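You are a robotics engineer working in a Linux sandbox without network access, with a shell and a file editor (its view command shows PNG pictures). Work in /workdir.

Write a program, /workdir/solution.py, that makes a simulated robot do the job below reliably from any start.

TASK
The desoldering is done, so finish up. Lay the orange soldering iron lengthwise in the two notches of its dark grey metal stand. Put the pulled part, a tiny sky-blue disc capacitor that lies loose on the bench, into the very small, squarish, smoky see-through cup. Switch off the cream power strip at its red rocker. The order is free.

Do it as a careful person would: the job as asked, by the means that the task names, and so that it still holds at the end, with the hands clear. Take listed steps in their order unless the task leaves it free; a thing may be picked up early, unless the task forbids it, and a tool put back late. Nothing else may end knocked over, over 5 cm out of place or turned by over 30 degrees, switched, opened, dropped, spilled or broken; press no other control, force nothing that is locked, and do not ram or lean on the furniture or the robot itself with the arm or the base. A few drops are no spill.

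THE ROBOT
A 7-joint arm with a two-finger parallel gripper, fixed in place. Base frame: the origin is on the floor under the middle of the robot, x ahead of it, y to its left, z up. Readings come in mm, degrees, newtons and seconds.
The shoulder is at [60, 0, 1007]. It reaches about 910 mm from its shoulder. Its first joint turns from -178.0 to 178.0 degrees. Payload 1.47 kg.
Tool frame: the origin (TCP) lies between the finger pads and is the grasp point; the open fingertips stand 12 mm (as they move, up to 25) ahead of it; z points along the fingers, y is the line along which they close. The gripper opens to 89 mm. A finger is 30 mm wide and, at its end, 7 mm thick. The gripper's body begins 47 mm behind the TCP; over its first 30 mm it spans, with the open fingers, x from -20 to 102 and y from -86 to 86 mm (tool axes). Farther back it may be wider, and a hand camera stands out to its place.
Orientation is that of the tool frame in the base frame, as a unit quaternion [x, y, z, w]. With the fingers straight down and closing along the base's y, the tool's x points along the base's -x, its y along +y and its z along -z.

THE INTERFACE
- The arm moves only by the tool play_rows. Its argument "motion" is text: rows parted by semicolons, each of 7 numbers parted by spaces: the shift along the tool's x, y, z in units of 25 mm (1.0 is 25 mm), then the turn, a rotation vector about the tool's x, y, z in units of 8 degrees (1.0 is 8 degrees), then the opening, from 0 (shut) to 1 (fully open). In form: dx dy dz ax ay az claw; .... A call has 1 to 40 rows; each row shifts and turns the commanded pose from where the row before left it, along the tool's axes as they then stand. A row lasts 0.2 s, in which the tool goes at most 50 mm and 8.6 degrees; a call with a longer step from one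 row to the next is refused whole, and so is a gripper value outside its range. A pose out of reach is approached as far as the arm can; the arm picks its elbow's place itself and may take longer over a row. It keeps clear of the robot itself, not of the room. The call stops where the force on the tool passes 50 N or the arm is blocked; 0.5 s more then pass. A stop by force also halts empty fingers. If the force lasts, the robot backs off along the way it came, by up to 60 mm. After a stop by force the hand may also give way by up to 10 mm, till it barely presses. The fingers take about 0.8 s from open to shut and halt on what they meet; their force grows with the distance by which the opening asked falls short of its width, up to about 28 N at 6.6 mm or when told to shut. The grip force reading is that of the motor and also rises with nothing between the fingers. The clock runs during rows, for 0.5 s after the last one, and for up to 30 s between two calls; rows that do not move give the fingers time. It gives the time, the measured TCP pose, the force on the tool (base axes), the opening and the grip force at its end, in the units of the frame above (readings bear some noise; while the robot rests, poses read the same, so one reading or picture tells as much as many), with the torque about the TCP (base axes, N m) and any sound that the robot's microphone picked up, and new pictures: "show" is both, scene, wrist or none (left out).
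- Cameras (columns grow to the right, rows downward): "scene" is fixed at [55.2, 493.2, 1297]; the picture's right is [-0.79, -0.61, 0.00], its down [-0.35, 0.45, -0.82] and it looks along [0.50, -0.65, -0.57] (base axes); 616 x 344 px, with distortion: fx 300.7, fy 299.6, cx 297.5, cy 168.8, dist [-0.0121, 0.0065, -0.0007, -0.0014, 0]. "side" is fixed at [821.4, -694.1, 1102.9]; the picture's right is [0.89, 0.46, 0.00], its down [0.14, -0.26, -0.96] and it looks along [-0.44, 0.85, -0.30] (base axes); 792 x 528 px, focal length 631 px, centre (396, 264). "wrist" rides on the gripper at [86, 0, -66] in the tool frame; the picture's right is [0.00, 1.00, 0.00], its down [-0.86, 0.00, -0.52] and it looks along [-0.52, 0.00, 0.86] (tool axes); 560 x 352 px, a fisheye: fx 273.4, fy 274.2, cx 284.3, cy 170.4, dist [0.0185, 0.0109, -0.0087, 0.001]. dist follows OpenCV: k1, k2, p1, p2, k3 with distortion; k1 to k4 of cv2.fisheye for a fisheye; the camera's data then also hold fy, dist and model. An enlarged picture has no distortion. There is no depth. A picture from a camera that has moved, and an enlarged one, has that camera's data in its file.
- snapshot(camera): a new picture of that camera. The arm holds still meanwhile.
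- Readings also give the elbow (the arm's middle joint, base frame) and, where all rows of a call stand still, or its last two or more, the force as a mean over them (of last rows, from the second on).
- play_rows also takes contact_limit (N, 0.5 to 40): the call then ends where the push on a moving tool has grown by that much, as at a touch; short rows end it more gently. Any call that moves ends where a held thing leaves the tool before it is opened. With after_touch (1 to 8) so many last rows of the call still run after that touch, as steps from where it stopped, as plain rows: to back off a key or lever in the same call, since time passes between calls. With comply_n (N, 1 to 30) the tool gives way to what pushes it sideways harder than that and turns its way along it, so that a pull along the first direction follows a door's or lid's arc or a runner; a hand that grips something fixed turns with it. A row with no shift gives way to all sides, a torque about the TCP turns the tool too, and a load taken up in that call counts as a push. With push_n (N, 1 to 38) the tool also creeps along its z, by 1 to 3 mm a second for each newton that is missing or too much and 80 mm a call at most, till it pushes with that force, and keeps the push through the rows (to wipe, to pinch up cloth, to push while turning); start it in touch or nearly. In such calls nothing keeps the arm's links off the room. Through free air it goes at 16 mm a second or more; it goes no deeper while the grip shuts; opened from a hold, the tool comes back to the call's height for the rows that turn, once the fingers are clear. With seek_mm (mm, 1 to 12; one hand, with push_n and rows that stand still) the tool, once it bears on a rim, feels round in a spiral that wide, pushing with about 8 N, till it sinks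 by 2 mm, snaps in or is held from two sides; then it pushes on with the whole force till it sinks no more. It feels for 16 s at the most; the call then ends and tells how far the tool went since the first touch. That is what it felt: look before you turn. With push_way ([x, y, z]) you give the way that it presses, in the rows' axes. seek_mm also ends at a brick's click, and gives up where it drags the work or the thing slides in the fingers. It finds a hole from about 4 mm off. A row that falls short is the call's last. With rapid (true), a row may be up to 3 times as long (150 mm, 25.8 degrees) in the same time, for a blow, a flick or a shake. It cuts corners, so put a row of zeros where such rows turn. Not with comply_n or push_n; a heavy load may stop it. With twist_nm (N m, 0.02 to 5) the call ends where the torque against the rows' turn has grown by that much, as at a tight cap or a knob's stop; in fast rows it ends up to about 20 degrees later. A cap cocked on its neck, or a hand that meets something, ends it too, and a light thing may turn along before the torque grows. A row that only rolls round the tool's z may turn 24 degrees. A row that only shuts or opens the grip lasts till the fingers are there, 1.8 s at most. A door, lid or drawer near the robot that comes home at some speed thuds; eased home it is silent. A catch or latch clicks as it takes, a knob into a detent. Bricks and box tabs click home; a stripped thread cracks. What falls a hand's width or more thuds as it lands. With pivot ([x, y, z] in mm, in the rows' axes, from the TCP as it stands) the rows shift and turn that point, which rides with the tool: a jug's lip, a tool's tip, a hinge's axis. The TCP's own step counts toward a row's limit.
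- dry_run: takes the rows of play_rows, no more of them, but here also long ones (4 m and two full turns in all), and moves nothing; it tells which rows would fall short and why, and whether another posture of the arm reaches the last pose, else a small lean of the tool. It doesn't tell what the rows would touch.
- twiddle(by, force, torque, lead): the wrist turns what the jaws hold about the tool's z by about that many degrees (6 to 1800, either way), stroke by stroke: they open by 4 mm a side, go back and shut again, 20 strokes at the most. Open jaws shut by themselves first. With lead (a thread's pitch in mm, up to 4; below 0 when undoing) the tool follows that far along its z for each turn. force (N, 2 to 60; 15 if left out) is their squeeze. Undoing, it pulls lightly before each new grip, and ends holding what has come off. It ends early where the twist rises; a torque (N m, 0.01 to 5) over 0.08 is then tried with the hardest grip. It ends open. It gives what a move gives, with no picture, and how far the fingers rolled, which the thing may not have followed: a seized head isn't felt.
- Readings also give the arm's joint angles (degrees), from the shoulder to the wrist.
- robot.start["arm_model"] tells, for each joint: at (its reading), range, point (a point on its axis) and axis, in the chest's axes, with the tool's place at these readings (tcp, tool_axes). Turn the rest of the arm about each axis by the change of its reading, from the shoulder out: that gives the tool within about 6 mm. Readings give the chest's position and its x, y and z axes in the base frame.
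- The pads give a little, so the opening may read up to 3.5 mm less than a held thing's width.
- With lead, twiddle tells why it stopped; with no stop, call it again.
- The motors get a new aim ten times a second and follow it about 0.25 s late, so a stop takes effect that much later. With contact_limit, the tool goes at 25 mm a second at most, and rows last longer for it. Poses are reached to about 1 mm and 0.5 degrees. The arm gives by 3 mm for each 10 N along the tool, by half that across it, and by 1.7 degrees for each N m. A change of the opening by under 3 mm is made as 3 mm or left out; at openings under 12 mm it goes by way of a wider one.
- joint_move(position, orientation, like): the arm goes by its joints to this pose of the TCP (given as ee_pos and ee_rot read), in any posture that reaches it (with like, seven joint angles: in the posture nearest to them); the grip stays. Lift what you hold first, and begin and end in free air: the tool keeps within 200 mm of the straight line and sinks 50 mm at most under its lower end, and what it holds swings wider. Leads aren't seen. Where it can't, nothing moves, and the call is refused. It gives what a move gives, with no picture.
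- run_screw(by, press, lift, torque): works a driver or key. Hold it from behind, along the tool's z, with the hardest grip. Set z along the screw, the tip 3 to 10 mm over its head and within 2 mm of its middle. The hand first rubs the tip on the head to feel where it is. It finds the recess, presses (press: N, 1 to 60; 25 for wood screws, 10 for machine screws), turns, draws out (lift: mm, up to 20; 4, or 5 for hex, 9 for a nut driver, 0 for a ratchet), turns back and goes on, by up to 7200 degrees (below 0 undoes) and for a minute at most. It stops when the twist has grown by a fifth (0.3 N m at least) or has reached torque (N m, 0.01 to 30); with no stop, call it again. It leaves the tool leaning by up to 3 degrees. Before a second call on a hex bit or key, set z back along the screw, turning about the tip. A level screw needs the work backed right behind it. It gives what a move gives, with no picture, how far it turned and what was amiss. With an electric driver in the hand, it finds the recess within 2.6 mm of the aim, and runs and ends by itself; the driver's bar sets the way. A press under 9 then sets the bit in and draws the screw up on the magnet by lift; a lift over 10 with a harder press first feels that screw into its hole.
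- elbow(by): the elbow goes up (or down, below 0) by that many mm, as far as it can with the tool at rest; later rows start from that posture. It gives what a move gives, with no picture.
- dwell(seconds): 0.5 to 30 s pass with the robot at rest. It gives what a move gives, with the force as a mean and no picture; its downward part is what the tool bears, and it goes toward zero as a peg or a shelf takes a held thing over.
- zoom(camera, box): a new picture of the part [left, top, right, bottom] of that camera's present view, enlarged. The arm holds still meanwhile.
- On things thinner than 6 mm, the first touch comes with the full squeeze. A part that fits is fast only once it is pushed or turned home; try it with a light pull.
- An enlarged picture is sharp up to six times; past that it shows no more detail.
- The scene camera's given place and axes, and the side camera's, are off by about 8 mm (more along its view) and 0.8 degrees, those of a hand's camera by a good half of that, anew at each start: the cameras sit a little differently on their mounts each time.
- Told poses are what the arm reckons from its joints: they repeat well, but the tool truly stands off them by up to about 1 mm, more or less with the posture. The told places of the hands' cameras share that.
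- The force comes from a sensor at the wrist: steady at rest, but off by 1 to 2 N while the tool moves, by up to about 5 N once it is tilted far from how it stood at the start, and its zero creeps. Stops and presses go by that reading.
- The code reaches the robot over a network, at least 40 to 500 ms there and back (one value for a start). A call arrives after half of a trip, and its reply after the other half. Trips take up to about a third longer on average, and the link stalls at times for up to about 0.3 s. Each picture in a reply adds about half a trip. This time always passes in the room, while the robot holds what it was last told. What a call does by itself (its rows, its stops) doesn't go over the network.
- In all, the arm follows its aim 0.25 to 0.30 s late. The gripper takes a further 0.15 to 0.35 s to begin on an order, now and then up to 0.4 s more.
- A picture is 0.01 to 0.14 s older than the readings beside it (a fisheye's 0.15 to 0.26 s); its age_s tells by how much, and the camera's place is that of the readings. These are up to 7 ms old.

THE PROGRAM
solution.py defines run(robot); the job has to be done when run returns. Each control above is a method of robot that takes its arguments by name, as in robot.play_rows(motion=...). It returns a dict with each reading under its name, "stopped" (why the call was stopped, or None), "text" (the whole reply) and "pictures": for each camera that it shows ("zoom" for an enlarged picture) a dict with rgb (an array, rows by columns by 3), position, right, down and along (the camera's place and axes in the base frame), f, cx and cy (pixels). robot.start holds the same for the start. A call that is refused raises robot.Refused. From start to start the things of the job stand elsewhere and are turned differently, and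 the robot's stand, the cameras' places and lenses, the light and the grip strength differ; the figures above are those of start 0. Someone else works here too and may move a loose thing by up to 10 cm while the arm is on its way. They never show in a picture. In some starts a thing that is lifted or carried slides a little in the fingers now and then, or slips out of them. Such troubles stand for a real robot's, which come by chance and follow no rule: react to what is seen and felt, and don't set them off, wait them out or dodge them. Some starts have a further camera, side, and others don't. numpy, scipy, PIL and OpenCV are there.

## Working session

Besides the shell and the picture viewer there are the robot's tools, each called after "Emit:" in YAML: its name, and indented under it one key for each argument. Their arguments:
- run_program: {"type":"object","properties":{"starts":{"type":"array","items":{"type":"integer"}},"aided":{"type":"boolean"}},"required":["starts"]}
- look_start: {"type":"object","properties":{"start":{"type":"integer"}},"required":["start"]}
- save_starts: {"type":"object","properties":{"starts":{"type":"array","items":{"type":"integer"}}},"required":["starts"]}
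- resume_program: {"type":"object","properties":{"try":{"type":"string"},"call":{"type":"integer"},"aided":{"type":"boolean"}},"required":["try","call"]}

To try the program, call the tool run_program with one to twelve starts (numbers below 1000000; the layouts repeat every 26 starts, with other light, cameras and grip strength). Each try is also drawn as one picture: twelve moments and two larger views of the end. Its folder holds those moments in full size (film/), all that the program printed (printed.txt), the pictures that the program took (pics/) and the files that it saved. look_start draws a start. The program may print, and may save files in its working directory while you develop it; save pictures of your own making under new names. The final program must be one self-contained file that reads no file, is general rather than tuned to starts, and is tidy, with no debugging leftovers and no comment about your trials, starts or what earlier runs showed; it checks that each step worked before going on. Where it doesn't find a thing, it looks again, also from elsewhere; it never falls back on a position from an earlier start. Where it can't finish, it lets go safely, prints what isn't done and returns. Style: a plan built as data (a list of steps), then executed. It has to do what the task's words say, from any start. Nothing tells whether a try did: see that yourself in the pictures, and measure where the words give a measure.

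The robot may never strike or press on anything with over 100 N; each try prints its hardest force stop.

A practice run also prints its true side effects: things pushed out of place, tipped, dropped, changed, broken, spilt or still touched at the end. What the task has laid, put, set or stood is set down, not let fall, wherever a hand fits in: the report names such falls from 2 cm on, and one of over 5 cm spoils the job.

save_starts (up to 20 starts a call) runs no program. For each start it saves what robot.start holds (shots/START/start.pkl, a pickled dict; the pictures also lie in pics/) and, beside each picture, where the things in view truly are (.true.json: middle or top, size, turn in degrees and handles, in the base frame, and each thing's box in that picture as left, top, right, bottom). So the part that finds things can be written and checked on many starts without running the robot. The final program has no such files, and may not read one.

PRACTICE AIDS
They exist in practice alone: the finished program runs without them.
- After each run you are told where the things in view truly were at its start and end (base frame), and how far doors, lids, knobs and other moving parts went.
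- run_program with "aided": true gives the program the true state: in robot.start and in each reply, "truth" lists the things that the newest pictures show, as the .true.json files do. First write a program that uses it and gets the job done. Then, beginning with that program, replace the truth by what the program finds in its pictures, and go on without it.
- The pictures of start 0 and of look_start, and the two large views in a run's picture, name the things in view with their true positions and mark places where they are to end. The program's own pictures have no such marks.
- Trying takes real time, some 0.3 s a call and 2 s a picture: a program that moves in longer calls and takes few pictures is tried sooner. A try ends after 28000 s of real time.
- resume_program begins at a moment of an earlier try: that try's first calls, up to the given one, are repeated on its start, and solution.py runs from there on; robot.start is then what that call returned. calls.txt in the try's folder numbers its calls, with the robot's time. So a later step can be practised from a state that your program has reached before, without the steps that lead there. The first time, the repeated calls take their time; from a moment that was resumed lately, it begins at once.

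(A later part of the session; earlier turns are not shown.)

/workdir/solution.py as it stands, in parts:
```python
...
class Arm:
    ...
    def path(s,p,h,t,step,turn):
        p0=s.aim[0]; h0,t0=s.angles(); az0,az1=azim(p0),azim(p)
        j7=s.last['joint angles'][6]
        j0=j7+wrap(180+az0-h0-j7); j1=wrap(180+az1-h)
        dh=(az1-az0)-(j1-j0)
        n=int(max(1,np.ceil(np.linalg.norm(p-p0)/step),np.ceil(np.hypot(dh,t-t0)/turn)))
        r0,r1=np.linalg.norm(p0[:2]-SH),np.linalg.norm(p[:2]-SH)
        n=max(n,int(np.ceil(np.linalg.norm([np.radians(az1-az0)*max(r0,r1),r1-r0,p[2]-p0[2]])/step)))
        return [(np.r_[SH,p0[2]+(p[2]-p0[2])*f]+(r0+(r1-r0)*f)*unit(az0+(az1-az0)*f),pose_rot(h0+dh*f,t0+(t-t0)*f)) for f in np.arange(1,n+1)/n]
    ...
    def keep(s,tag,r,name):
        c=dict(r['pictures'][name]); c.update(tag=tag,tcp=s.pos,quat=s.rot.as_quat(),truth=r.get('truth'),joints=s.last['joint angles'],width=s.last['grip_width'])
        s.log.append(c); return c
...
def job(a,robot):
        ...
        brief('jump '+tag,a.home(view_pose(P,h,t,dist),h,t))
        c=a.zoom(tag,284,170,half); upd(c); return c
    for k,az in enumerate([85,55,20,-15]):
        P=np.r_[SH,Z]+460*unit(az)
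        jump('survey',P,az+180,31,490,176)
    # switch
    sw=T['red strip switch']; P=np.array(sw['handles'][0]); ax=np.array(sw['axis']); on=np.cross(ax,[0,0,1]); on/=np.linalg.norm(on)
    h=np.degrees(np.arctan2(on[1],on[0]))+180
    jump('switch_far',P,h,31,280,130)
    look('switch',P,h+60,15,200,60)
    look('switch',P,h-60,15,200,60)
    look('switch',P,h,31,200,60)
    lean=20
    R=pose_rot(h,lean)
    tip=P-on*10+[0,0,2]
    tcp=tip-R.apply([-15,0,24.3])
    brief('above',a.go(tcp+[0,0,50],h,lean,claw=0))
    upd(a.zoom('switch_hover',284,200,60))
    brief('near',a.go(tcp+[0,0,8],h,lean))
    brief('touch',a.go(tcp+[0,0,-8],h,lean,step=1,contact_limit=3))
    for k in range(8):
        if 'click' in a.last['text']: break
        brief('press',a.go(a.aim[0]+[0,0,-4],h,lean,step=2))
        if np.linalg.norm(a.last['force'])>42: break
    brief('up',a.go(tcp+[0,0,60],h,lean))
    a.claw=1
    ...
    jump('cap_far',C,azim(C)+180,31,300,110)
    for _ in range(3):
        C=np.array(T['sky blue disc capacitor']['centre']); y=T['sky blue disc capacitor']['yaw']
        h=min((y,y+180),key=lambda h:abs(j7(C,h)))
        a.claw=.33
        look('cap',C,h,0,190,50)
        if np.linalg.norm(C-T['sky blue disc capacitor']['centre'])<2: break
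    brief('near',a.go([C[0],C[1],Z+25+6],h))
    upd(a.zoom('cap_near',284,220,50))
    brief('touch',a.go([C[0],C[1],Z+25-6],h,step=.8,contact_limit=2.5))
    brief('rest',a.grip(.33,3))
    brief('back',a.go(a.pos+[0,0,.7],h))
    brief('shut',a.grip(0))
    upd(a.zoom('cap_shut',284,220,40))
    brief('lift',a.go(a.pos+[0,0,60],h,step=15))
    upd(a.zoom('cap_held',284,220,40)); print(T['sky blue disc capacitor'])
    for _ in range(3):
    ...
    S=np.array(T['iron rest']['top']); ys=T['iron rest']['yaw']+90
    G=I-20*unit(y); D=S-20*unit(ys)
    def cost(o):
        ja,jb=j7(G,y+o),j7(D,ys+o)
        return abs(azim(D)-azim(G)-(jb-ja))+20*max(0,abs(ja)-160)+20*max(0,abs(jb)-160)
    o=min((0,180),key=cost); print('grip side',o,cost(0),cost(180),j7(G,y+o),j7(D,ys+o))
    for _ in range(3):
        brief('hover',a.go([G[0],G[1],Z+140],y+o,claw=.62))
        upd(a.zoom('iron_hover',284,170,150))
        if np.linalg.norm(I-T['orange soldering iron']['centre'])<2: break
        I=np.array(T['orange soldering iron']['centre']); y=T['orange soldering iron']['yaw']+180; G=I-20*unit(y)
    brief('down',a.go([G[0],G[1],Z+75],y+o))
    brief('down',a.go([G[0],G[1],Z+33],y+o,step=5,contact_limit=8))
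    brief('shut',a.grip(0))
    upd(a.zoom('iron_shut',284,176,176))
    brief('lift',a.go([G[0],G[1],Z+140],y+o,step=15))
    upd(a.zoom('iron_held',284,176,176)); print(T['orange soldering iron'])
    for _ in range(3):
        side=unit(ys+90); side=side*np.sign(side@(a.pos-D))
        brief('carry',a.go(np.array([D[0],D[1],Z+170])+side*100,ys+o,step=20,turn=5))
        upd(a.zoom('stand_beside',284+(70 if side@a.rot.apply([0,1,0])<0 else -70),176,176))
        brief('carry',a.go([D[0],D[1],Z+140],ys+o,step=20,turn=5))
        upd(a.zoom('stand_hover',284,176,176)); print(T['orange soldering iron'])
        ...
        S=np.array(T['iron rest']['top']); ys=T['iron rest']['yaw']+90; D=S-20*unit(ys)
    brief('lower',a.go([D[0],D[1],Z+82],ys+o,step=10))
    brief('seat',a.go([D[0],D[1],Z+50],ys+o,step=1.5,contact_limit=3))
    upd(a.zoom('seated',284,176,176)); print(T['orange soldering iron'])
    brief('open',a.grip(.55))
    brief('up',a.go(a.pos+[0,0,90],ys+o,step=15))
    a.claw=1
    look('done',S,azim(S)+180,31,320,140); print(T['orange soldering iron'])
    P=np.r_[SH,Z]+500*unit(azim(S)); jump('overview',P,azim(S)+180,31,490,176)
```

Emit:
run_program:
  starts: [1,2,3,4,5,6]
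  aided: true

```text
start 1: the program crashed; ended at 35 s after 29 calls; force stops 0; side effects: none; picture: runs/007_start1/film.png
truly, at the start (base frame, mm): orange soldering iron middle [533.0, 351.0, 736.0], turned -91.0 degrees; iron rest top [400.0, 426.0, 752.0], turned 17.0 degrees; sky blue disc capacitor middle [587.0, -16.0, 722.0], turned -91.0 degrees; small clear cup middle [435.0, 48.0, 730.0], turned 106.0 degrees; red strip switch middle [698.0, 151.0, 751.0], turned to 12.0 degrees (shut -12.0, open 12.0); small flux brush middle [571.0, -150.0, 724.0], turned -89.0 degrees; flux tin lid middle [625.0, -151.0, 739.0], turned -91.0 degrees; tin of flux paste middle [625.0, -151.0, 730.0], turned -91.0 degrees; blue solder sucker middle [587.0, -304.0, 730.0], turned -91.0 degrees; block battery middle [663.0, -261.0, 744.0], turned -81.0 degrees
truly, at the end (base frame, mm): orange soldering iron middle [533.0, 351.0, 736.0], turned -91.0 degrees; iron rest top [400.0, 426.0, 752.0], turned 17.0 degrees; sky blue disc capacitor middle [587.0, -16.0, 722.0], turned -91.0 degrees; small clear cup middle [435.0, 48.0, 730.0], turned 106.0 degrees; red strip switch middle [697.0, 151.0, 751.0], turned to -12.0 degrees (shut -12.0, open 12.0); black iron plug middle [704.0, 193.0, 743.0], turned -91.0 degrees; soldering iron cord middle [764.0, 164.0, 735.0]; black remote control middle [598.0, 205.0, 729.0], turned -9.0 degrees; long brown button board middle [795.0, 266.0, 726.0], turned -88.0 degrees; red speaker wire middle [796.0, 274.0, 723.0]; cut-off white plug middle [628.0, 324.0, 727.0], turned -119.0 degrees; bent shield plate middle [831.0, 295.0, 731.0], turned -90.0 degrees; black cable offcut middle [821.0,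 311.0, 728.0]; smoked display window middle [899.0, 264.0, 724.0], turned -87.0 degrees; purple wire offcut middle [893.0, 280.0, 723.0]; red wire offcut middle [915.0, 265.0, 723.0]
truly, parts that move: red strip switch turns from -12 (shut) to 12 (open) degrees: 12 at the start, -12 to 12 on the way, -12 at the end
Traceback (most recent call last):
  File "solution.py", line 91, in run
    try: job(a,robot)
         ~~~^^^^^^^^^
  File "solution.py", line 137, in job
    jump('cup',U,azim(U)+180,31,300,110)
    ~~~~^^^^^^^^^^^^^^^^^^^^^^^^^^^^^^^^
  File "solution.py", line 107, in jump
    brief('jump '+tag,a.home(view_pose(P,h,t,dist),h,t))
                      ~~~~~~^^^^^^^^^^^^^^^^^^^^^^^^^^^
  File "solution.py", line 26, in home
    s.last=s.r.joint_move(position=list(map(float,p)),orientation=list(map(float,pose_rot(h,t).as_quat())),like=[float(az),0,0,110,0,70,float(wrap(180+az-h))])
           ~~~~~~~~~~~~~~^^^^^^^^^^^^^^^^^^^^^^^^^^^^^^^^^^^^^^^^^^^^^^^^^^^^^^^^^^^^^^^^^^^^^^^^^^^^^^^^^^^^^^^^^^^^^^^^^^^^^^^^^^^^^^^^^^^^^^^^^^^^^^^^^^^^^^
Refused: it found no way there; nothing moved

start 2: the program crashed; ended at 39 s after 29 calls; force stops 0; side effects: none; picture: runs/007_start2/film.png
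truly, at the start (base frame, mm): orange soldering iron middle [314.0, 417.0, 736.0], turned 54.0 degrees; iron rest top [307.0, 656.0, 752.0], turned -3.0 degrees; sky blue disc capacitor middle [524.0, 125.0, 722.0], turned -88.0 degrees; small clear cup middle [401.0, 86.0, 730.0], turned 44.0 degrees; red strip switch middle [628.0, 297.0, 751.0], turned to 12.0 degrees (shut -12.0, open 12.0); black remote control middle [526.0, 346.0, 729.0], turned -6.0 degrees; black iron plug middle [632.0, 339.0, 743.0], turned -88.0 degrees; soldering iron cord middle [653.0, 365.0, 736.0]; cut-off white plug middle [550.0, 467.0, 727.0], turned -116.0 degrees
truly, at the end (base frame, mm): orange soldering iron middle [314.0, 417.0, 736.0], turned 54.0 degrees; iron rest top [307.0, 656.0, 752.0], turned -3.0 degrees; sky blue disc capacitor middle [524.0, 125.0, 722.0], turned -88.0 degrees; small clear cup middle [401.0, 86.0, 730.0], turned 44.0 degrees; red strip switch middle [627.0, 297.0, 751.0], turned to -12.0 degrees (shut -12.0, open 12.0); black iron plug middle [632.0, 339.0, 743.0], turned -88.0 degrees; soldering iron cord middle [653.0, 365.0, 736.0]; black remote control middle [526.0, 346.0, 729.0], turned -6.0 degrees; long brown button board middle [720.0, 416.0, 726.0], turned -85.0 degrees; red speaker wire middle [720.0, 424.0, 723.0]; cut-off white plug middle [550.0, 467.0, 727.0], turned -116.0 degrees; bent shield plate middle [754.0, 447.0, 731.0], turned -88.0 degrees; black cable offcut middle [743.0, 463.0, 728.0]; smoked display window middle [823.0, 420.0, 724.0], turned -84.0 degrees; purple wire offcut middle [817.0, 435.0, 723.0]; red wire offcut middle [839.0, 421.0, 723.0]
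truly, parts that move: red strip switch turns from -12 (shut) to 12 (open) degrees: 12 at the start, -12 to 12 on the way, -12 at the end; solder sucker release button slides from 0 (shut) to 3 (open) mm: -0 at the start, -0 to -0 on the way, -0 at the end; solder sucker plunger slides from 0 (shut) to 36 (open) mm: -0 at the start, -0 to -0 on the way, -0 at the end; multimeter dial turns from 0 (shut) to 180 (open) degrees: 0 at the start, 0 to 0 on the way, 0 at the end
Traceback (most recent call last):
  File "solution.py", line 91, in run
    try: job(a,robot)
         ~~~^^^^^^^^^
  File "solution.py", line 137, in job
    jump('cup',U,azim(U)+180,31,300,110)
    ~~~~^^^^^^^^^^^^^^^^^^^^^^^^^^^^^^^^
  File "solution.py", line 107, in jump
    brief('jump '+tag,a.home(view_pose(P,h,t,dist),h,t))
                      ~~~~~~^^^^^^^^^^^^^^^^^^^^^^^^^^^
  File "solution.py", line 26, in home
    s.last=s.r.joint_move(position=list(map(float,p)),orientation=list(map(float,pose_rot(h,t).as_quat())),like=[float(az),0,0,110,0,70,float(wrap(180+az-h))])
           ~~~~~~~~~~~~~~^^^^^^^^^^^^^^^^^^^^^^^^^^^^^^^^^^^^^^^^^^^^^^^^^^^^^^^^^^^^^^^^^^^^^^^^^^^^^^^^^^^^^^^^^^^^^^^^^^^^^^^^^^^^^^^^^^^^^^^^^^^^^^^^^^^^^^
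Refused: it found no way there; nothing moved

start 3: the program ran to its end; ended at 106 s after 78 calls; force stops 0; side effects: none; picture: runs/007_start3/film.png
truly, at the start (base frame, mm): orange soldering iron middle [488.0, 385.0, 736.0], turned -84.0 degrees; iron rest top [337.0, 317.0, 752.0], turned 168.0 degrees; sky blue disc capacitor middle [588.0, 27.0, 722.0], turned -83.0 degrees; small clear cup middle [506.0, -46.0, 730.0], turned 51.0 degrees; red strip switch middle [677.0, 207.0, 751.0], turned to 12.0 degrees (shut -12.0, open 12.0); small flux brush middle [590.0, -108.0, 724.0], turned -81.0 degrees; flux tin lid middle [643.0, -101.0, 739.0], turned -83.0 degrees; tin of flux paste middle [643.0, -101.0, 730.0], turned -83.0 degrees; blue solder sucker middle [626.0, -258.0, 730.0], turned -83.0 degrees
truly, at the end (base frame, mm): orange soldering iron middle [483.0, 385.0, 736.0], turned -79.0 degrees; iron rest top [337.0, 317.0, 752.0], turned 168.0 degrees; sky blue disc capacitor middle [504.0, -44.0, 726.0], turned -101.0 degrees; small clear cup middle [506.0, -46.0, 730.0], turned 51.0 degrees; red strip switch middle [676.0, 207.0, 751.0], turned to -12.0 degrees (shut -12.0, open 12.0); soldering iron rest middle [334.0, 305.0, 753.0], turned 168.0 degrees; cut-off white plug middle [586.0, 370.0, 727.0], turned -111.0 degrees; black remote control middle [571.0, 248.0, 729.0], turned -1.0 degrees
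truly, parts that move: red strip switch turns from -12 (shut) to 12 (open) degrees: 12 at the start, -12 to 12 on the way, -12 at the end; solder sucker plunger slides from 0 (shut) to 36 (open) mm: -0 at the start, -0 to -0 on the way, -0 at the end; multimeter dial turns from 0 (shut) to 180 (open) degrees: 0 at the start, 0 to 0 on the way, 0 at the end

start 4: the program crashed; ended at 48 s after 29 calls; force stops 0; side effects: none; picture: runs/007_start4/film.png
truly, at the start (base frame, mm): orange soldering iron middle [466.0, 592.0, 738.0], turned -172.0 degrees; iron rest top [382.0, 383.0, 752.0], turned -25.0 degrees; sky blue disc capacitor middle [628.0, 136.0, 722.0], turned -87.0 degrees; small clear cup middle [415.0, -9.0, 730.0], turned 108.0 degrees; red strip switch middle [728.0, 310.0, 751.0], turned to 12.0 degrees (shut -12.0, open 12.0); small flux brush middle [621.0, 1.0, 724.0], turned -85.0 degrees; flux tin lid middle [674.0, 4.0, 739.0], turned -87.0 degrees; tin of flux paste middle [674.0, 4.0, 730.0], turned -87.0 degrees; blue solder sucker middle [647.0, -151.0, 730.0], turned -87.0 degrees; block battery middle [719.0, -104.0, 744.0], turned -77.0 degrees; steel parts dish middle [480.0, -325.0, 741.0], turned -87.0 degrees; solder sucker plunger middle [652.0, -260.0, 730.0], slid to -0.0 (shut 0.0, open 36.0); blackened glass fuse middle [490.0, -335.0, 737.0], turned -57.0 degrees; reel of solder wire middle [803.0, -48.0, 737.0], turned -87.0 degrees
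truly, at the end (base frame, mm): orange soldering iron middle [466.0, 592.0, 738.0], turned -172.0 degrees; iron rest top [382.0, 383.0, 752.0], turned -25.0 degrees; sky blue disc capacitor middle [628.0, 136.0, 722.0], turned -87.0 degrees; small clear cup middle [415.0, -9.0, 730.0], turned 108.0 degrees; red strip switch middle [727.0, 310.0, 751.0], turned to -12.0 degrees (shut -12.0, open 12.0); black iron plug middle [731.0, 352.0, 743.0], turned -87.0 degrees; black remote control middle [625.0, 357.0, 729.0], turned -5.0 degrees; long brown button board middle [818.0, 431.0, 726.0], turned -84.0 degrees; red speaker wire middle [818.0, 439.0, 723.0]; cut-off white plug middle [648.0, 479.0, 727.0], turned -115.0 degrees; bent shield plate middle [852.0, 462.0, 731.0], turned -87.0 degrees; black cable offcut middle [841.0, 478.0, 728.0]; soldering iron cord middle [623.0, 511.0, 734.0]; smoked display window middle [922.0, 436.0, 724.0], turned -83.0 degrees; purple wire offcut middle [915.0, 451.0, 723.0]; red wire offcut middle [937.0, 437.0, 723.0]
truly, parts that move: red strip switch turns from -12 (shut) to 12 (open) degrees: 12 at the start, -12 to 12 on the way, -12 at the end; solder sucker plunger slides from 0 (shut) to 36 (open) mm: -0 at the start, -0 to -0 on the way, -0 at the end; solder sucker release button slides from 0 (shut) to 3 (open) mm: -0 at the start, -0 to -0 on the way, -0 at the end
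Traceback (most recent call last):
  File "solution.py", line 91, in run
    try: job(a,robot)
         ~~~^^^^^^^^^
  File "solution.py", line 137, in job
    jump('cup',U,azim(U)+180,31,300,110)
    ~~~~^^^^^^^^^^^^^^^^^^^^^^^^^^^^^^^^
  File "solution.py", line 107, in jump
    brief('jump '+tag,a.home(view_pose(P,h,t,dist),h,t))
                      ~~~~~~^^^^^^^^^^^^^^^^^^^^^^^^^^^
  File "solution.py", line 26, in home
    s.last=s.r.joint_move(position=list(map(float,p)),orientation=list(map(float,pose_rot(h,t).as_quat())),like=[float(az),0,0,110,0,70,float(wrap(180+az-h))])
           ~~~~~~~~~~~~~~^^^^^^^^^^^^^^^^^^^^^^^^^^^^^^^^^^^^^^^^^^^^^^^^^^^^^^^^^^^^^^^^^^^^^^^^^^^^^^^^^^^^^^^^^^^^^^^^^^^^^^^^^^^^^^^^^^^^^^^^^^^^^^^^^^^^^^
Refused: it found no way there; nothing moved

start 5: the program ran to its end; ended at 118 s after 79 calls; force stops 0; side effects: none; picture: runs/007_start5/film.png
truly, at the start (base frame, mm): orange soldering iron middle [585.0, 323.0, 736.0], turned -88.0 degrees; iron rest top [474.0, 397.0, 752.0], turned 152.0 degrees; sky blue disc capacitor middle [651.0, -54.0, 722.0], turned -93.0 degrees; small clear cup middle [450.0, -212.0, 730.0], turned -110.0 degrees; red strip switch middle [768.0, 109.0, 751.0], turned to 12.0 degrees (shut -12.0, open 12.0); black remote control middle [671.0, 167.0, 729.0], turned -11.0 degrees; small flux brush middle [631.0, -187.0, 724.0], turned -91.0 degrees; flux tin lid middle [684.0, -189.0, 739.0], turned -93.0 degrees; tin of flux paste middle [684.0, -189.0, 730.0], turned -93.0 degrees; black iron plug middle [776.0, 151.0, 743.0], turned -93.0 degrees
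truly, at the end (base frame, mm): orange soldering iron middle [475.0, 398.0, 769.0], turned 60.0 degrees; iron rest top [475.0, 396.0, 752.0], turned 151.0 degrees; sky blue disc capacitor middle [449.0, -210.0, 726.0], turned -95.0 degrees; small clear cup middle [450.0, -212.0, 730.0], turned -110.0 degrees; red strip switch middle [767.0, 109.0, 751.0], turned to -12.0 degrees (shut -12.0, open 12.0); soldering iron rest middle [469.0, 386.0, 753.0], turned 151.0 degrees
truly, parts that move: red strip switch turns from -12 (shut) to 12 (open) degrees: 12 at the start, -12 to 12 on the way, -12 at the end; solder sucker release button slides from 0 (shut) to 3 (open) mm: -0 at the start, -0 to -0 on the way, -0 at the end; solder sucker plunger slides from 0 (shut) to 36 (open) mm: -0 at the start, -0 to -0 on the way, -0 at the end; multimeter dial turns from 0 (shut) to 180 (open) degrees: 0 at the start, 0 to 0 on the way, 0 at the end

start 6: the program crashed; ended at 39 s after 28 calls; force stops 0; side effects: none; picture: runs/007_start6/film.png
truly, at the start (base frame, mm): orange soldering iron middle [418.0, 375.0, 737.0], turned -177.0 degrees; iron rest top [452.0, 152.0, 752.0], turned 13.0 degrees; sky blue disc capacitor middle [639.0, -57.0, 722.0], turned -87.0 degrees; small clear cup middle [471.0, -16.0, 730.0], turned -28.0 degrees; red strip switch middle [738.0, 118.0, 751.0], turned to 12.0 degrees (shut -12.0, open 12.0); small flux brush middle [633.0, -192.0, 724.0], turned -85.0 degrees; flux tin lid middle [687.0, -188.0, 739.0], turned -87.0 degrees; tin of flux paste middle [687.0, -188.0, 730.0], turned -87.0 degrees; blue solder sucker middle [661.0, -343.0, 730.0], turned -87.0 degrees; block battery middle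 [733.0, -296.0, 744.0], turned -77.0 degrees; steel parts dish middle [496.0, -520.0, 741.0], turned -87.0 degrees; blackened glass fuse middle [506.0, -529.0, 737.0], turned -57.0 degrees; solder sucker plunger middle [667.0, -453.0, 730.0], slid to -0.0 (shut 0.0, open 36.0)
truly, at the end (base frame, mm): orange soldering iron middle [418.0, 375.0, 737.0], turned -177.0 degrees; iron rest top [452.0, 152.0, 752.0], turned 13.0 degrees; sky blue disc capacitor middle [639.0, -57.0, 722.0], turned -87.0 degrees; small clear cup middle [471.0, -16.0, 730.0], turned -28.0 degrees; red strip switch middle [737.0, 118.0, 751.0], turned to -12.0 degrees (shut -12.0, open 12.0); black iron plug middle [740.0, 160.0, 743.0], turned -87.0 degrees; black remote control middle [634.0, 164.0, 729.0], turned -5.0 degrees; long brown button board middle [826.0, 239.0, 726.0], turned -84.0 degrees; red speaker wire middle [826.0, 248.0, 723.0]; cut-off white plug middle [656.0, 286.0, 727.0], turned -115.0 degrees; bent shield plate middle [860.0, 271.0, 731.0], turned -86.0 degrees; black cable offcut middle [848.0, 287.0, 728.0]; smoked display window middle [930.0, 246.0, 724.0], turned -83.0 degrees; purple wire offcut middle [923.0, 261.0, 723.0]; soldering iron cord middle [585.0, 319.0, 730.0]; red wire offcut middle [945.0, 247.0, 723.0]
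truly, parts that move: red strip switch turns from -12 (shut) to 12 (open) degrees: 12 at the start, -12 to 12 on the way, -12 at the end; solder sucker plunger slides from 0 (shut) to 36 (open) mm: -0 at the start, -0 to -0 on the way, -0 at the end
Traceback (most recent call last):
  File "solution.py", line 91, in run
    try: job(a,robot)
         ~~~^^^^^^^^^
  File "solution.py", line 137, in job
    jump('cup',U,azim(U)+180,31,300,110)
    ~~~~^^^^^^^^^^^^^^^^^^^^^^^^^^^^^^^^
  File "solution.py", line 107, in jump
    brief('jump '+tag,a.home(view_pose(P,h,t,dist),h,t))
                      ~~~~~~^^^^^^^^^^^^^^^^^^^^^^^^^^^
  File "solution.py", line 26, in home
    s.last=s.r.joint_move(position=list(map(float,p)),orientation=list(map(float,pose_rot(h,t).as_quat())),like=[float(az),0,0,110,0,70,float(wrap(180+az-h))])
           ~~~~~~~~~~~~~~^^^^^^^^^^^^^^^^^^^^^^^^^^^^^^^^^^^^^^^^^^^^^^^^^^^^^^^^^^^^^^^^^^^^^^^^^^^^^^^^^^^^^^^^^^^^^^^^^^^^^^^^^^^^^^^^^^^^^^^^^^^^^^^^^^^^^^
Refused: it found no way there; nothing moved
```

```bash
cd /workdir; tail -5 runs/007_start1/log.txt | cut -c1-200; echo; grep -A14 "grip side" runs/007_start3/log.txt | cut -c1-330; grep -h MOVED runs/007*/log.txt | cut -c1-200; grep -h -E "^(press|touch)" runs/007*/log.txt | cut -c1-90
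```

```text
press 27.5 [696.9, 151.5, 783.8] F [-2.2, -0.7, 5.4] T [-0.06, 0.02, 0.0] w 0.0 22.1 J [-6, 41, 22, 100, -42, 26, 45] None []
press 28.5 [695.2, 151.8, 780.9] F [-4.4, -1.7, 7.8] T [-0.04, 0.11, 0.01] w 0.0 21.9 J [-6, 41, 21, 100, -42, 26, 45] None ['heard: click']
up 29.7 [693.8, 151.1, 844.5] F [0.3, 0.2, -0.6] T [-0.04, 0.01, -0.02] w 0.0 20.0 J [-9, 34, 26, 100, -36, 33, 40] None []
look switch_off 30.8 [659.3, 151.7, 853.6] F [0.4, -0.2, -0.6] T [-0.02, 0.01, 0.0] w 88.5 0.1 J [-2, 24, 15, 116, -52, 15, 60] None []
look switch_off 33.4 [692.7, 142.5, 860.2] F [0.0, -0.1, -0.7] T [0.04, -0.02, -0.01] w 88.8 0.1 J [-30, 47, 52, 90, -31, 50, -32] None []

grip side 0 162.00000000000003 198.0 124.3283668364108 -27.87473482602664
hover 75.2 [489.9, 365.4, 859.6] F [-0.2, 0.0, 0.3] T [0.0, -0.02, 0.0] w 54.8 0.1 J [41, 24, 0, 103, 0, 52, 124] None []
down 76.4 [490.0, 365.3, 795.6] F [-0.3, 0.4, 0.6] T [-0.07, -0.05, 0.01] w 54.8 0.1 J [41, 30, 0, 106, 0, 44, 124] None []
down 78.9 [490.3, 365.4, 752.7] F [-0.2, -0.1, 0.3] T [0.01, -0.04, 0.01] w 54.8 0.1 J [41, 35, 0, 106, 1, 39, 124] None []
shut 80.3 [490.2, 365.4, 752.9] F [-0.6, -0.2, 0.3] T [0.02, -0.07, 0.01] w 27.3 27.4 J [41, 35, 0, 106, 1, 39, 124] None ['mean force: [-0.47, -0.17, 0.33]']
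lift 82.0 [490.1, 365.3, 817.6] F [-0.6, -0.4, 0.1] T [0.06, -0.08, 0.0] w 0.0 21.0 J [41, 28, -1, 105, 1, 47, 124] stopped in row 5: the held thing left the tool; the commanded pose is now the measured one ['stopped in row 5: the held thing left the tool; the commanded pose is now the measured one']
{'name': 'orange soldering iron', 'centre': [483.0, 385.0, 736.0], 'size': [287.0, 39.0, 37.0], 'yaw': -79.0, 'tilt': 3, 'foot_top_z': [712.0, 761.0]}
carry 89.6 [438.4, 315.9, 890.6] F [-0.2, -0.4, 0.0] T [0.05, -0.03, 0.0] w 0.0 21.0 J [18, 10, 23, 119, -5, 52, -34] None []
carry 91.5 [340.3, 336.1, 859.8] F [-0.2, -0.4, 0.3] T [0.04, -0.02, 0.0] w 0.0 20.8 J [23, 3, 28, 133, -2, 44, -26] None []
{'name': 'orange soldering iron', 'centre': [483.0, 385.0, 736.0], 'size': [287.0, 39.0, 37.0], 'yaw': -79.0, 'tilt': 3, 'foot_top_z': [712.0, 761.0]}
lower 93.5 [340.9, 336.1, 801.8] F [-0.3, -0.2, 0.3] T [0.02, -0.03, 0.0] w 0.0 20.6 J [24, 11, 26, 135, -9, 35, -21] None []
seat 98.6 [340.7, 336.2, 768.6] F [0.1, -0.4, 0.2] T [0.05, 0.03, 0.0] w 0.0 20.4 J [25, 16, 24, 136, -14, 30, -18] None []
{'name': 'orange soldering iron', 'centre': [483.0, 385.0, 736.0], 'size': [287.0, 39.0, 37.0], 'yaw': -79.0, 'tilt': 3, 'foot_top_z': [712.0, 761.0]}
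open 100.3 [340.7, 336.3, 769.1] F [0.1, -0.2, 0.3] T [0.02, 0.02, 0.0] w 48.7 0.1 J [25, 17, 24, 135, -14, 30, -18] None ['mean force: [0.01, -0.31, 0.2]']
up 102.2 [340.1, 336.0, 857.9] F [-0.2, -0.1, 0.5] T [0.02, -0.03, 0.0] w 48.7 0.0 J [22, 3, 28, 133, -2, 44, -26] None []
   MOVED sky blue disc capacitor [589.0, 27.0, 722.0] [588.0, 27.0, 782.0] -83.0 -84.0 at cap_held [588.2  26.9 806.4]
   MOVED sky blue disc capacitor [588.0, 27.0, 782.0] [505.0, -46.0, 792.0] -84.0 -83.0 at cup_hover [505.4 -45.8 815.3]
   MOVED sky blue disc capacitor [505.0, -46.0, 792.0] [505.0, -46.0, 743.0] -83.0 -84.0 at cup_low [505.6 -46.1 767.3]
   MOVED sky blue disc capacitor [505.0, -46.0, 743.0] [504.0, -44.0, 726.0] -84.0 -101.0 at cup_full [501.6 -15.4 803.6]
   MOVED sky blue disc capacitor [651.0, -54.0, 722.0] [650.0, -53.0, 781.0] -93.0 -93.0 at cap_held [649.  -53.5 803.3]
   MOVED sky blue disc capacitor [650.0, -53.0, 781.0] [451.0, -212.0, 792.0] -93.0 -93.0 at cup_hover [ 449.5 -212.2  814.2]
   MOVED sky blue disc capacitor [451.0, -212.0, 792.0] [450.0, -212.0, 743.0] -93.0 -93.0 at cup_low [ 448.5 -211.7  765.2]
   MOVED sky blue disc capacitor [450.0, -212.0, 743.0] [449.0, -210.0, 726.0] -93.0 -95.0 at cup_full [ 450.6 -179.8  801.5]
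   MOVED orange soldering iron [586.0, 323.0, 736.0] [586.0, 323.0, 844.0] -88.0 -88.0 at iron_held [586.1 302.9 859.7]
   MOVED orange soldering iron [586.0, 323.0, 844.0] [564.0, 351.0, 874.0] -88.0 62.0 at stand_beside [571.7 367.8 890.3]
   MOVED long brown button board [870.0, 221.0, 726.0] [867.0, 231.0, 726.0] -90.0 -100.0 at stand_beside [571.7 367.8 890.3]
   MOVED orange soldering iron [564.0, 351.0, 874.0] [476.0, 397.0, 844.0] 62.0 62.0 at stand_hover [484.1 414.  860.5]
   MOVED long brown button board [867.0, 231.0, 726.0] [867.0, 259.0, 726.0] -100.0 -92.0 at stand_hover [484.1 414.  860.5]
   MOVED orange soldering iron [476.0, 397.0, 844.0] [476.0, 399.0, 769.0] 62.0 63.0 at seated [484.  415.5 785.7]
   MOVED long brown button board [867.0, 259.0, 726.0] [867.0, 266.0, 726.0] -92.0 -89.0 at seated [484.  415.5 785.7]
touch 26.4 [696.4, 151.3, 783.9] F [-0.2, 0.5, 0.1] T [-0.07, -0.12, -0.03] w 0.0 22.2 J [
press 27.5 [696.9, 151.5, 783.8] F [-2.2, -0.7, 5.4] T [-0.06, 0.02, 0.0] w 0.0 22.1 J [-6
press 28.5 [695.2, 151.8, 780.9] F [-4.4, -1.7, 7.8] T [-0.04, 0.11, 0.01] w 0.0 21.9 J [-
touch 29.2 [623.7, 298.7, 785.3] F [0.6, 0.2, 0.4] T [-0.01, 0.05, -0.01] w 0.0 22.2 J [22
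press 30.3 [624.2, 298.9, 785.3] F [-1.3, -1.1, 5.5] T [-0.03, 0.13, 0.01] w 0.0 21.8 J [2
press 31.3 [622.8, 298.5, 781.4] F [-2.6, -1.7, 6.6] T [-0.06, 0.14, 0.01] w 0.0 21.5 J [2
touch 27.7 [673.5, 206.8, 785.1] F [0.0, 0.2, 0.7] T [-0.01, -0.01, -0.04] w 0.0 21.9 J [-
press 28.8 [673.0, 207.0, 781.3] F [-1.0, 0.4, 1.3] T [-0.09, 0.06, -0.07] w 0.0 22.0 J [-
touch 48.0 [588.7, 27.2, 744.9] F [-0.4, -0.1, 0.6] T [0.03, -0.06, 0.0] w 29.6 0.1 J [-13
touch 35.7 [725.7, 310.0, 784.7] F [-0.3, 0.2, 0.5] T [-0.02, -0.11, -0.01] w 0.0 21.6 J [
press 37.0 [726.2, 310.4, 784.2] F [-0.6, -0.2, 4.4] T [0.0, -0.08, 0.0] w 0.0 21.8 J [18,
press 38.4 [725.1, 310.7, 781.2] F [-3.8, -1.1, 6.6] T [-0.07, 0.08, -0.01] w 0.0 21.7 J [
touch 31.3 [765.4, 108.8, 784.3] F [0.6, 0.8, 1.1] T [-0.1, 0.03, -0.03] w 0.0 22.0 J [-9,
press 32.5 [765.9, 109.3, 784.1] F [-1.0, 0.3, 5.2] T [-0.14, 0.09, -0.03] w 0.0 22.6 J [-
press 33.6 [765.1, 109.8, 781.1] F [-3.2, 0.5, 7.3] T [-0.11, 0.09, -0.04] w 0.0 22.3 J [-
touch 55.8 [650.7, -53.2, 744.3] F [0.0, 0.8, 0.4] T [-0.11, 0.0, -0.01] w 29.2 0.0 J [3, 
touch 30.2 [735.0, 117.0, 784.5] F [0.4, 0.2, 0.6] T [-0.02, 0.02, -0.01] w 0.0 17.4 J [-1
press 31.4 [734.0, 117.4, 781.2] F [-2.0, -0.6, 2.0] T [0.01, 0.02, 0.0] w 0.0 16.7 J [-17
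```

```bash
cd /workdir; mkdir -p src; cat > src/10_motion.py <<'EOF'
# ---------------------------------------------------------------- geometry

def wrap(angle):
    return (angle + 180.0) % 360.0 - 180.0


def unit(angle):
    """The horizontal unit vector at this angle from the base's x."""
    return np.array([np.cos(np.radians(angle)), np.sin(np.radians(angle)), 0.0])


def bearing(vector):
    return float(np.degrees(np.arctan2(vector[1], vector[0])))


def normed(vector):
    return vector / np.linalg.norm(vector, axis=-1, keepdims=True)


def at_height(point, z):
    return np.array([point[0], point[1], z], float)


def apart(a, b):
    """The horizontal distance between two points."""
    return float(np.hypot(a[0] - b[0], a[1] - b[1]))


def azimuth(point):
    return bearing(point - SHOULDER)


def angle_about(axis, a, b):
    return float(np.degrees(np.arctan2(np.cross(a, b) @ axis, a @ b)))


@dataclass
class Pose:
    """A tool pose: fingers down with the camera looking toward heading, then
    swung by lean (a horizontal vector in degrees, where the fingers point)."""
    pos: np.ndarray
    heading: float
    lean: np.ndarray = field(default_factory=lambda: np.zeros(3))

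    @classmethod
    def of(cls, pos, rot):
        z = rot.apply(UP)
        size = np.hypot(z[0], z[1])
        lean = at_height(z, 0) / max(size, 1e-9) * np.degrees(np.arctan2(size, -z[2]))
        upright = Rotation.from_rotvec(np.cross(UP, lean), degrees=True) * rot
        return cls(np.array(pos, float), bearing(upright.apply([-1, 0, 0])), lean)

    @property
    def rot(self):
        swing = Rotation.from_rotvec(np.cross(self.lean, UP), degrees=True)
        return swing * Rotation.from_euler("yz", [180, self.heading], degrees=True)

    def point(self, in_tool):
        return self.pos + self.rot.apply(in_tool)

    def shifted(self, by):
        return replace(self, pos=self.pos + by)

    def lifted_to(self, z):
        return replace(self, pos=at_height(self.pos, z))


def pose_with(in_tool, target, heading, lean=np.zeros(3)):
    """The pose that brings a point riding with the tool onto a target."""
    pose = Pose(np.zeros(3), heading, lean)
    return pose.shifted(target - pose.point(in_tool))


def posture(pose):
    """Elbow-up joint angles for a pose, and how far the arm is stretched."""
    y, z = pose.rot.apply([[0, 1, 0], [0, 0, 1]])
    forearm = unit(azimuth(pose.pos))
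    for _ in range(5):
        wrist = pose.pos - WRIST_BACK * z - WRIST_ASIDE * normed(forearm - (forearm @ z) * z)
        j1, out, rise = azimuth(wrist), apart(wrist, SHOULDER), wrist[2] - SHOULDER[2]
        span = np.hypot(out, rise)
        cosines = [(span ** 2 + a * a - b * b) / (2 * span * a)
                   for a, b in ((UPPER_ARM, FOREARM), (FOREARM, UPPER_ARM))]
        above, below = np.degrees(np.arccos(np.clip(cosines, -1, 1)))
        slope = np.degrees(np.arctan2(out, rise))
        j2, pitch = slope - above - UPPER_ARM_BEND, slope + below + FOREARM_BEND
        forearm = unit(j1) * np.sin(np.radians(pitch)) + UP * np.cos(np.radians(pitch))
    hinge = normed(np.cross(forearm, z))
    joints = [j1, j2, 0.0, pitch - j2, angle_about(forearm, unit(j1 + 90), hinge),
              angle_about(hinge, forearm, z), angle_about(z, -hinge, y)]
    return [float(j) for j in joints], float(span)


def strain(pose):
    """Zero for a pose that the arm reaches at ease, more the more awkward it is."""
    joints, span = posture(pose)
    excess = [span - (UPPER_ARM + FOREARM - 12), 250 - span, abs(joints[4]) - 75,
              18 - joints[5], abs(joints[6]) - 163]
    return float(np.sum(np.maximum(excess, 0)))


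def roll_between(start, goal, joint7):
    """The change of heading that keeps the last joint inside its range."""
    def nominal(pose):
        return wrap(180 + azimuth(pose.pos) - pose.heading)
    first = joint7 + wrap(nominal(start) - joint7)
    last = posture(goal)[0][6]
    last += wrap(nominal(goal) - last)
    return azimuth(goal.pos) - azimuth(start.pos) - (last - first)


# --------------------------------------------------------------------- arm

class Setback(Exception):
    """A step went wrong in a way that a fresh attempt may mend."""


class Arm:
    """Moves the tool, and keeps track of the pose that was last commanded."""

    def __init__(self, robot):
        self.robot = robot
        self.reply = robot.start
        self.aim = self.pose
        self.claw = 1.0

    @property
    def pose(self):
        return Pose.of(self.reply["ee_pos"], Rotation.from_quat(self.reply["ee_rot"]))

    @property
    def width(self):
        return self.reply["grip_width"]

    @property
    def force(self):
        return np.array(self.reply["force"], float)

    @property
    def stopped(self):
        return self.reply["stopped"]

    def _path(self, goal, step, turn):
        """Poses from the aim to a goal, on an arc round the shoulder."""
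        start = self.aim
        roll = roll_between(start, goal, self.reply["joint angles"][6])
        a, b = (np.array([azimuth(p.pos), apart(p.pos, SHOULDER), p.pos[2]]) for p in (start, goal))
        length = np.linalg.norm((b - a) * [np.radians(max(a[1], b[1])), 1, 1])
        swing = abs(roll) + np.linalg.norm(goal.lean - start.lean)
        rows = int(np.ceil(max(length / step, swing / turn, 1)))
        for share in np.arange(1, rows + 1) / rows:
            angle, radius, z = a + (b - a) * share
            yield Pose(at_height(SHOULDER + radius * unit(angle), z), start.heading + roll * share,
                       start.lean + (goal.lean - start.lean) * share)

    def _row(self, a, b):
        shift = a.rot.inv().apply(b.pos - a.pos) / 25.0
        turn = (a.rot.inv() * b.rot).as_rotvec(degrees=True) / 8.0
        return " ".join("%.5f" % v for v in (*shift, *turn, self.claw))

    def move(self, goal, step=35.0, turn=7.5, **options):
        """Go to a pose by rows of at most step mm; True if nothing stopped the move."""
        path = list(self._path(goal, step, turn))
        for first in range(0, len(path), 40):
            part = [self.aim] + path[first:first + 40]
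            motion = ";".join(self._row(a, b) for a, b in zip(part, part[1:]))
            self.reply = self.robot.play_rows(motion=motion, **options)
            self.aim = part[-1]
            off = np.linalg.norm(self.pose.pos - self.aim.pos)
            if self.stopped or off > 4 + np.linalg.norm(self.force):
                self.aim = self.pose
                return False
        return True

    def glide(self, goal, step=35.0, turn=7.5, **options):
        """A move through free air, which has to arrive."""
        if not self.move(goal, step, turn, **options):
            raise Setback(self.stopped or "the arm fell short of a pose")

    def settle(self, goal):
        """Trim away what the tool stands off a goal."""
        for _ in range(2):
            miss = goal.pos - self.pose.pos
            if np.linalg.norm(miss) > 0.8:
                self.glide(self.aim.shifted(miss))

    def rise(self, z, step=25.0):
        if self.aim.pos[2] < z - 1:
            self.move(self.aim.lifted_to(z), step)

    def travel(self, goal, safe_z):
        """Bring the empty hand to a pose, high up and in an easy posture."""
        self.rise(safe_z)
        above = goal.lifted_to(max(goal.pos[2], safe_z))
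        try:
            self.reply = self.robot.joint_move(position=above.pos.tolist(),
                                               orientation=above.rot.as_quat().tolist(),
                                               like=posture(above)[0])
            self.aim = self.pose
        except self.robot.Refused:
            self.glide(above)
        if np.linalg.norm(self.pose.pos - goal.pos) > 3:
            self.glide(goal)

    def grip(self, width):
        """Open or shut the fingers to this many mm, with the arm at rest."""
        self.claw = float(np.clip(width / FULL_OPENING, 0, 1))
        self.reply = self.robot.play_rows(motion=self._row(self.aim, self.aim))
        if self.stopped:
            self.aim = self.pose


EOF
cat > src/00_head.py <<'EOF'
from dataclasses import dataclass, field, replace

import cv2
import numpy as np
from scipy.optimize import least_squares, minimize
from scipy.spatial.transform import Rotation

UP = np.array([0.0, 0.0, 1.0])

# The arm and its hand (mm, degrees).
SHOULDER = np.array([60.0, 0.0, 1007.0])
UPPER_ARM, UPPER_ARM_BEND = 297.7, 10.2
FOREARM, FOREARM_BEND = 351.2, 12.75
WRIST_BACK, WRIST_ASIDE = 247.0, 76.0
FULL_OPENING = 89.0
CAMERA_IN_TOOL = np.array([86.0, 0.0, -65.0])
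CAMERA_TILT = 31.2
CAMERA_VIEW = np.array([-np.sin(np.radians(CAMERA_TILT)), 0.0, np.cos(np.radians(CAMERA_TILT))])


EOF
cat > dev/aided2.py <<'EOF'
import pickle,builtins
OUT=open('log.txt','w')
def print(*a): builtins.print(*a,file=OUT,flush=True)
LOG=[]
def run(robot):
    try: job(robot)
    except Exception as e:
        import traceback; print(traceback.format_exc()); builtins.print('EXC',repr(e))
    for c in LOG: c['png']=cv2.imencode('.jpg' if 0 else '.png',c.pop('rgb'))[1]
    pickle.dump(LOG,open('log.pkl','wb'))
def job(robot):
    a=Arm(robot); T={}; T0={}; Z=720; SAFE=Z+170
    def brief(tag):
        r=a.reply
        extra=[l[:60] for l in r['text'].split('\n') if not l.startswith(('time_s','ee_','force:','torque','grip_w','grasp_f','joint','elbow','chest'))]
        print(tag,r['time_s'],r['ee_pos'],'F',r['force'],'T',r['torque'],'w',r['grip_width'],'J',np.round(r['joint angles']).astype(int).tolist(),np.round(posture(a.pose)[0]).astype(int).tolist(),extra)
    def upd(r):
        for t in r.get('truth') or []:
            o=T.get(t['name']); k='centre' if 'centre' in t else 'top'
            if o and k in o and np.linalg.norm(np.array(o[k])-t[k])>6 and 'cord' not in t['name']: print('   MOVED',t['name'],o[k],t[k],o.get('yaw'),t.get('yaw'),'at',r.get('tag'),a.pose.pos)
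            T[t['name']]=t; T0.setdefault(t['name'],t)
    upd(robot.start)
    def zoom(tag,u,v,half):
        u=np.clip(u,half,560-half); v=np.clip(v,half,352-half)
        r=robot.zoom(camera='wrist',box=[int(u-half),int(v-half),int(u+half),int(v+half)])
        c=dict(r['pictures']['zoom']); c.update(tag=tag,tcp=a.pose.pos,quat=a.pose.rot.as_quat(),truth=r.get('truth'),joints=a.reply['joint angles'],width=a.width)
        LOG.append(c); upd(c)
    def view(P,dist,prefer=0,tilts=(CAMERA_TILT,15,0)):
        c=[]
        for t in tilts:
            for o in range(-150,151,15):
                h=azimuth(P)+180+o
                p=pose_with(CAMERA_IN_TOOL+dist*CAMERA_VIEW,P,h,-t*unit(h))
                c.append((10*strain(p)+abs(o-prefer)+6*(tilts[0]-t),p))
        return min(c,key=lambda x:x[0])[1]
    def look(tag,P,dist,half,prefer=0,tilts=(CAMERA_TILT,15,0),near=False):
        p=view(P,dist,prefer,tilts)
        a.glide(p) if near else a.travel(p,SAFE)
        brief('look '+tag); zoom(tag,284,170,half)
    def pos(n): t=T[n]; return np.array(t.get('centre') or t['top'])
    CAP,CUP,IRON,REST='sky blue disc capacitor','small clear cup','orange soldering iron','iron rest'
    for az in [85,55,20,-15]:
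        look('survey',at_height(SHOULDER+470*unit(az),Z),490,176)
    sw=T['red strip switch']; P=np.array(sw['handles'][0]); on=normed(np.cross(sw['axis'],UP)); h=bearing(on)+180
    look('switch_far',P,330,176)
    look('switch',P,200,60,60,(15,25),1); look('switch',P,200,60,-60,(15,25),1); look('switch',P,200,60,0,near=1)
    p=pose_with([-15,0,24.3],P-on*10+2*UP,h,20*on)
    a.claw=0; a.glide(p.shifted(45*UP)); zoom('switch_hover',284,200,60)
    a.glide(p.shifted(8*UP),20); a.move(p.shifted(-8*UP),1,contact_limit=3); brief('touch')
    for k in range(8):
        if 'click' in a.reply['text'] or np.linalg.norm(a.force)>42: break
        a.move(a.aim.shifted(-4*UP),2); brief('press')
    a.glide(p.shifted(60*UP),20); a.claw=1
    look('switch_off',P,200,60,0,near=1); look('switch_off',P,200,60,60,(15,25),1)
    for attempt in range(4):
      try:
        a.claw=1
        look('cup',pos(CUP),300,110); look('cap_far',pos(CAP),300,110)
        for _ in range(3):
            C=pos(CAP); y=T[CAP]['yaw']
            p=min((Pose(at_height(C,Z+25),h) for h in (y,y+180)),key=lambda p:abs(posture(p)[0][6]))
            a.claw=.33; a.glide(p.shifted(55*UP)); brief('cap hover'); zoom('cap',284,180,60)
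            if apart(C,pos(CAP))<2: break
        a.glide(p.shifted(6*UP),15); zoom('cap_near',284,220,50)
        a.move(p.shifted(-6*UP),.8,contact_limit=2.5); brief('touch')
        a.glide(a.aim.shifted(.6*UP)); a.grip(0); brief('shut')
        a.glide(a.aim.shifted(60*UP),15); brief('lift'); zoom('cap_held',284,220,40); print(T[CAP],a.pose.rot.inv().apply(pos(CAP)-a.pose.pos))
        for _ in range(3):
            U=pos(CUP)
            q=min((Pose(at_height(U,Z+25+75),p.heading+o) for o in range(-90,91,10)),key=lambda q:10*strain(q)+abs(q.heading-p.heading))
            a.glide(q,25); brief('carry'); zoom('cup_hover',284,190,70)
            if apart(U,pos(CUP))<2: break
        a.glide(q.lifted_to(Z+25+22),10); zoom('cup_low',284,220,60); print(T[CAP],a.pose.rot.inv().apply(pos(CAP)-a.pose.pos))
        a.grip(22); a.glide(a.aim.shifted(60*UP)); a.claw=1
        look('cup_full',U,220,60,near=1); print(T[CAP]); break
      except Setback as e: print('SETBACK',e); brief('')
    for attempt in range(4):
      try:
        a.claw=1
        look('stand',pos(REST),320,130); look('stand',pos(REST),290,130,-60,(10,0),1)
        look('iron',pos(IRON),340,150)
        for _ in range(3):
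            I=pos(IRON); y=T[IRON]['yaw']+180; S=pos(REST); ys=T[REST]['yaw']+90
            G=at_height(I-20*unit(y),Z+33); D=at_height(S-20*unit(ys),Z+64); c=[]
            for o in (0,180):
              for l in (0,8,16):
                g=Pose(G,y+o,l*unit(azimuth(G))); d=Pose(D,ys+o,(g.lean@unit(y))*unit(ys))
                c.append((abs(roll_between(g,d,posture(g)[0][6]))+3*l+10*(strain(g)+strain(d)+strain(g.lifted_to(Z+140))),g,d))
            cst,g,d=min(c,key=lambda x:x[0]); print('grip',cst,g,d,roll_between(g,d,posture(g)[0][6]))
            a.claw=.62; a.glide(g.lifted_to(Z+140)); brief('hover'); zoom('iron_hover',284,176,176)
            if apart(I,pos(IRON))<2: break
        a.glide(g.lifted_to(Z+75)); a.move(g,5,contact_limit=8); brief('down'); a.grip(0); brief('shut'); zoom('iron_shut',284,176,176)
        a.glide(g.lifted_to(Z+140),15); brief('lift'); zoom('iron_held',284,176,176); print(T[IRON],a.pose.rot.inv().apply(pos(IRON)-a.pose.pos))
        for _ in range(3):
            side=unit(ys+90); side=side*np.sign(side@(a.pose.pos-D))
            a.glide(d.lifted_to(Z+170).shifted(100*side),20,5); brief('beside')
            zoom('stand_beside',284+(70 if side@a.pose.rot.apply([0,1,0])<0 else -70),176,176)
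            if apart(S,pos(REST))<3:
                a.glide(d.lifted_to(Z+140),20,5); brief('over'); zoom('stand_hover',284,176,176); print(T[IRON],a.pose.rot.inv().apply(pos(IRON)-a.pose.pos))
            if apart(S,pos(REST))<3: break
            S=pos(REST); ys=T[REST]['yaw']+90; D=at_height(S-20*unit(ys),Z+64); d=replace(d,pos=D,heading=d.heading+wrap(2*(ys-d.heading))/2)
        a.glide(d.lifted_to(Z+82),10); a.move(d.lifted_to(Z+50),1.5,contact_limit=3); brief('seat')
        zoom('seated',284,176,176); print(T[IRON],a.pose.rot.inv().apply(pos(IRON)-a.pose.pos))
        a.grip(49); a.glide(a.aim.shifted(90*UP),15); a.claw=1
        look('done',S,320,140); print(T[IRON]); break
      except Setback as e: print('SETBACK',e); brief('')
    look('overview',at_height((S+P)/2,Z),490,176)
    look('overview',P+60*on+80*np.array(sw['axis']),330,176)
    out=[]
    for n,t in T.items():
        if n in (CAP,IRON) or 'cord' in n or 'centre' not in t: continue
        d=np.linalg.norm(np.array(t['centre'])-T0[n]['centre']); r=abs(wrap(t.get('yaw',0)-T0[n].get('yaw',0)))
        if d>5 or r>5: out.append((n,round(d),round(r)))
    print('SHIFTS',out,'cap',(pos(CAP)-pos(CUP)).tolist(),'iron',(pos(IRON)-pos(REST)).tolist(),wrap(T[IRON]['yaw']+90-T[REST]['yaw']),T[IRON]['tilt'],'sw',T['red strip switch']['now'])
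EOF
cat src/00_head.py src/10_motion.py dev/aided2.py > solution.py; python3 - <<'EOF'
exec(open('/workdir/src/00_head.py').read()+open('/workdir/src/10_motion.py').read())
p=Pose.of([251.5,-260.3,1056.5],Rotation.from_quat([0,1,0,-.001])); print(p,posture(p))
p=Pose(np.array([394.2,119.7,911.8]),96,-30*unit(96)); print(Pose.of(p.pos,p.rot),p.rot.apply(CAMERA_VIEW),posture(p))
EOF
```

```text
Pose(pos=array([ 251.5, -260.3, 1056.5]), heading=0.0, lean=array([-0.11459152,  0.        ,  0.        ])) ([-53.591515725246566, -30.508091353599806, 0.0, 130.41909061567154, -0.09360173431323837, 80.15702810426934, 126.42454010386793], 386.2581960530584)
Pose(pos=array([394.2, 119.7, 911.8]), heading=96.00000000000001, lean=array([  3.1358539 , -29.83565686,   0.        ])) [-0.00218908  0.0208277  -0.99978068] ([35.30774762334012, -7.1820330912603545, 0.0, 135.67641084130813, -27.708729717230995, 69.66622028333572, 133.29385594413796], 362.1921239777053)
```

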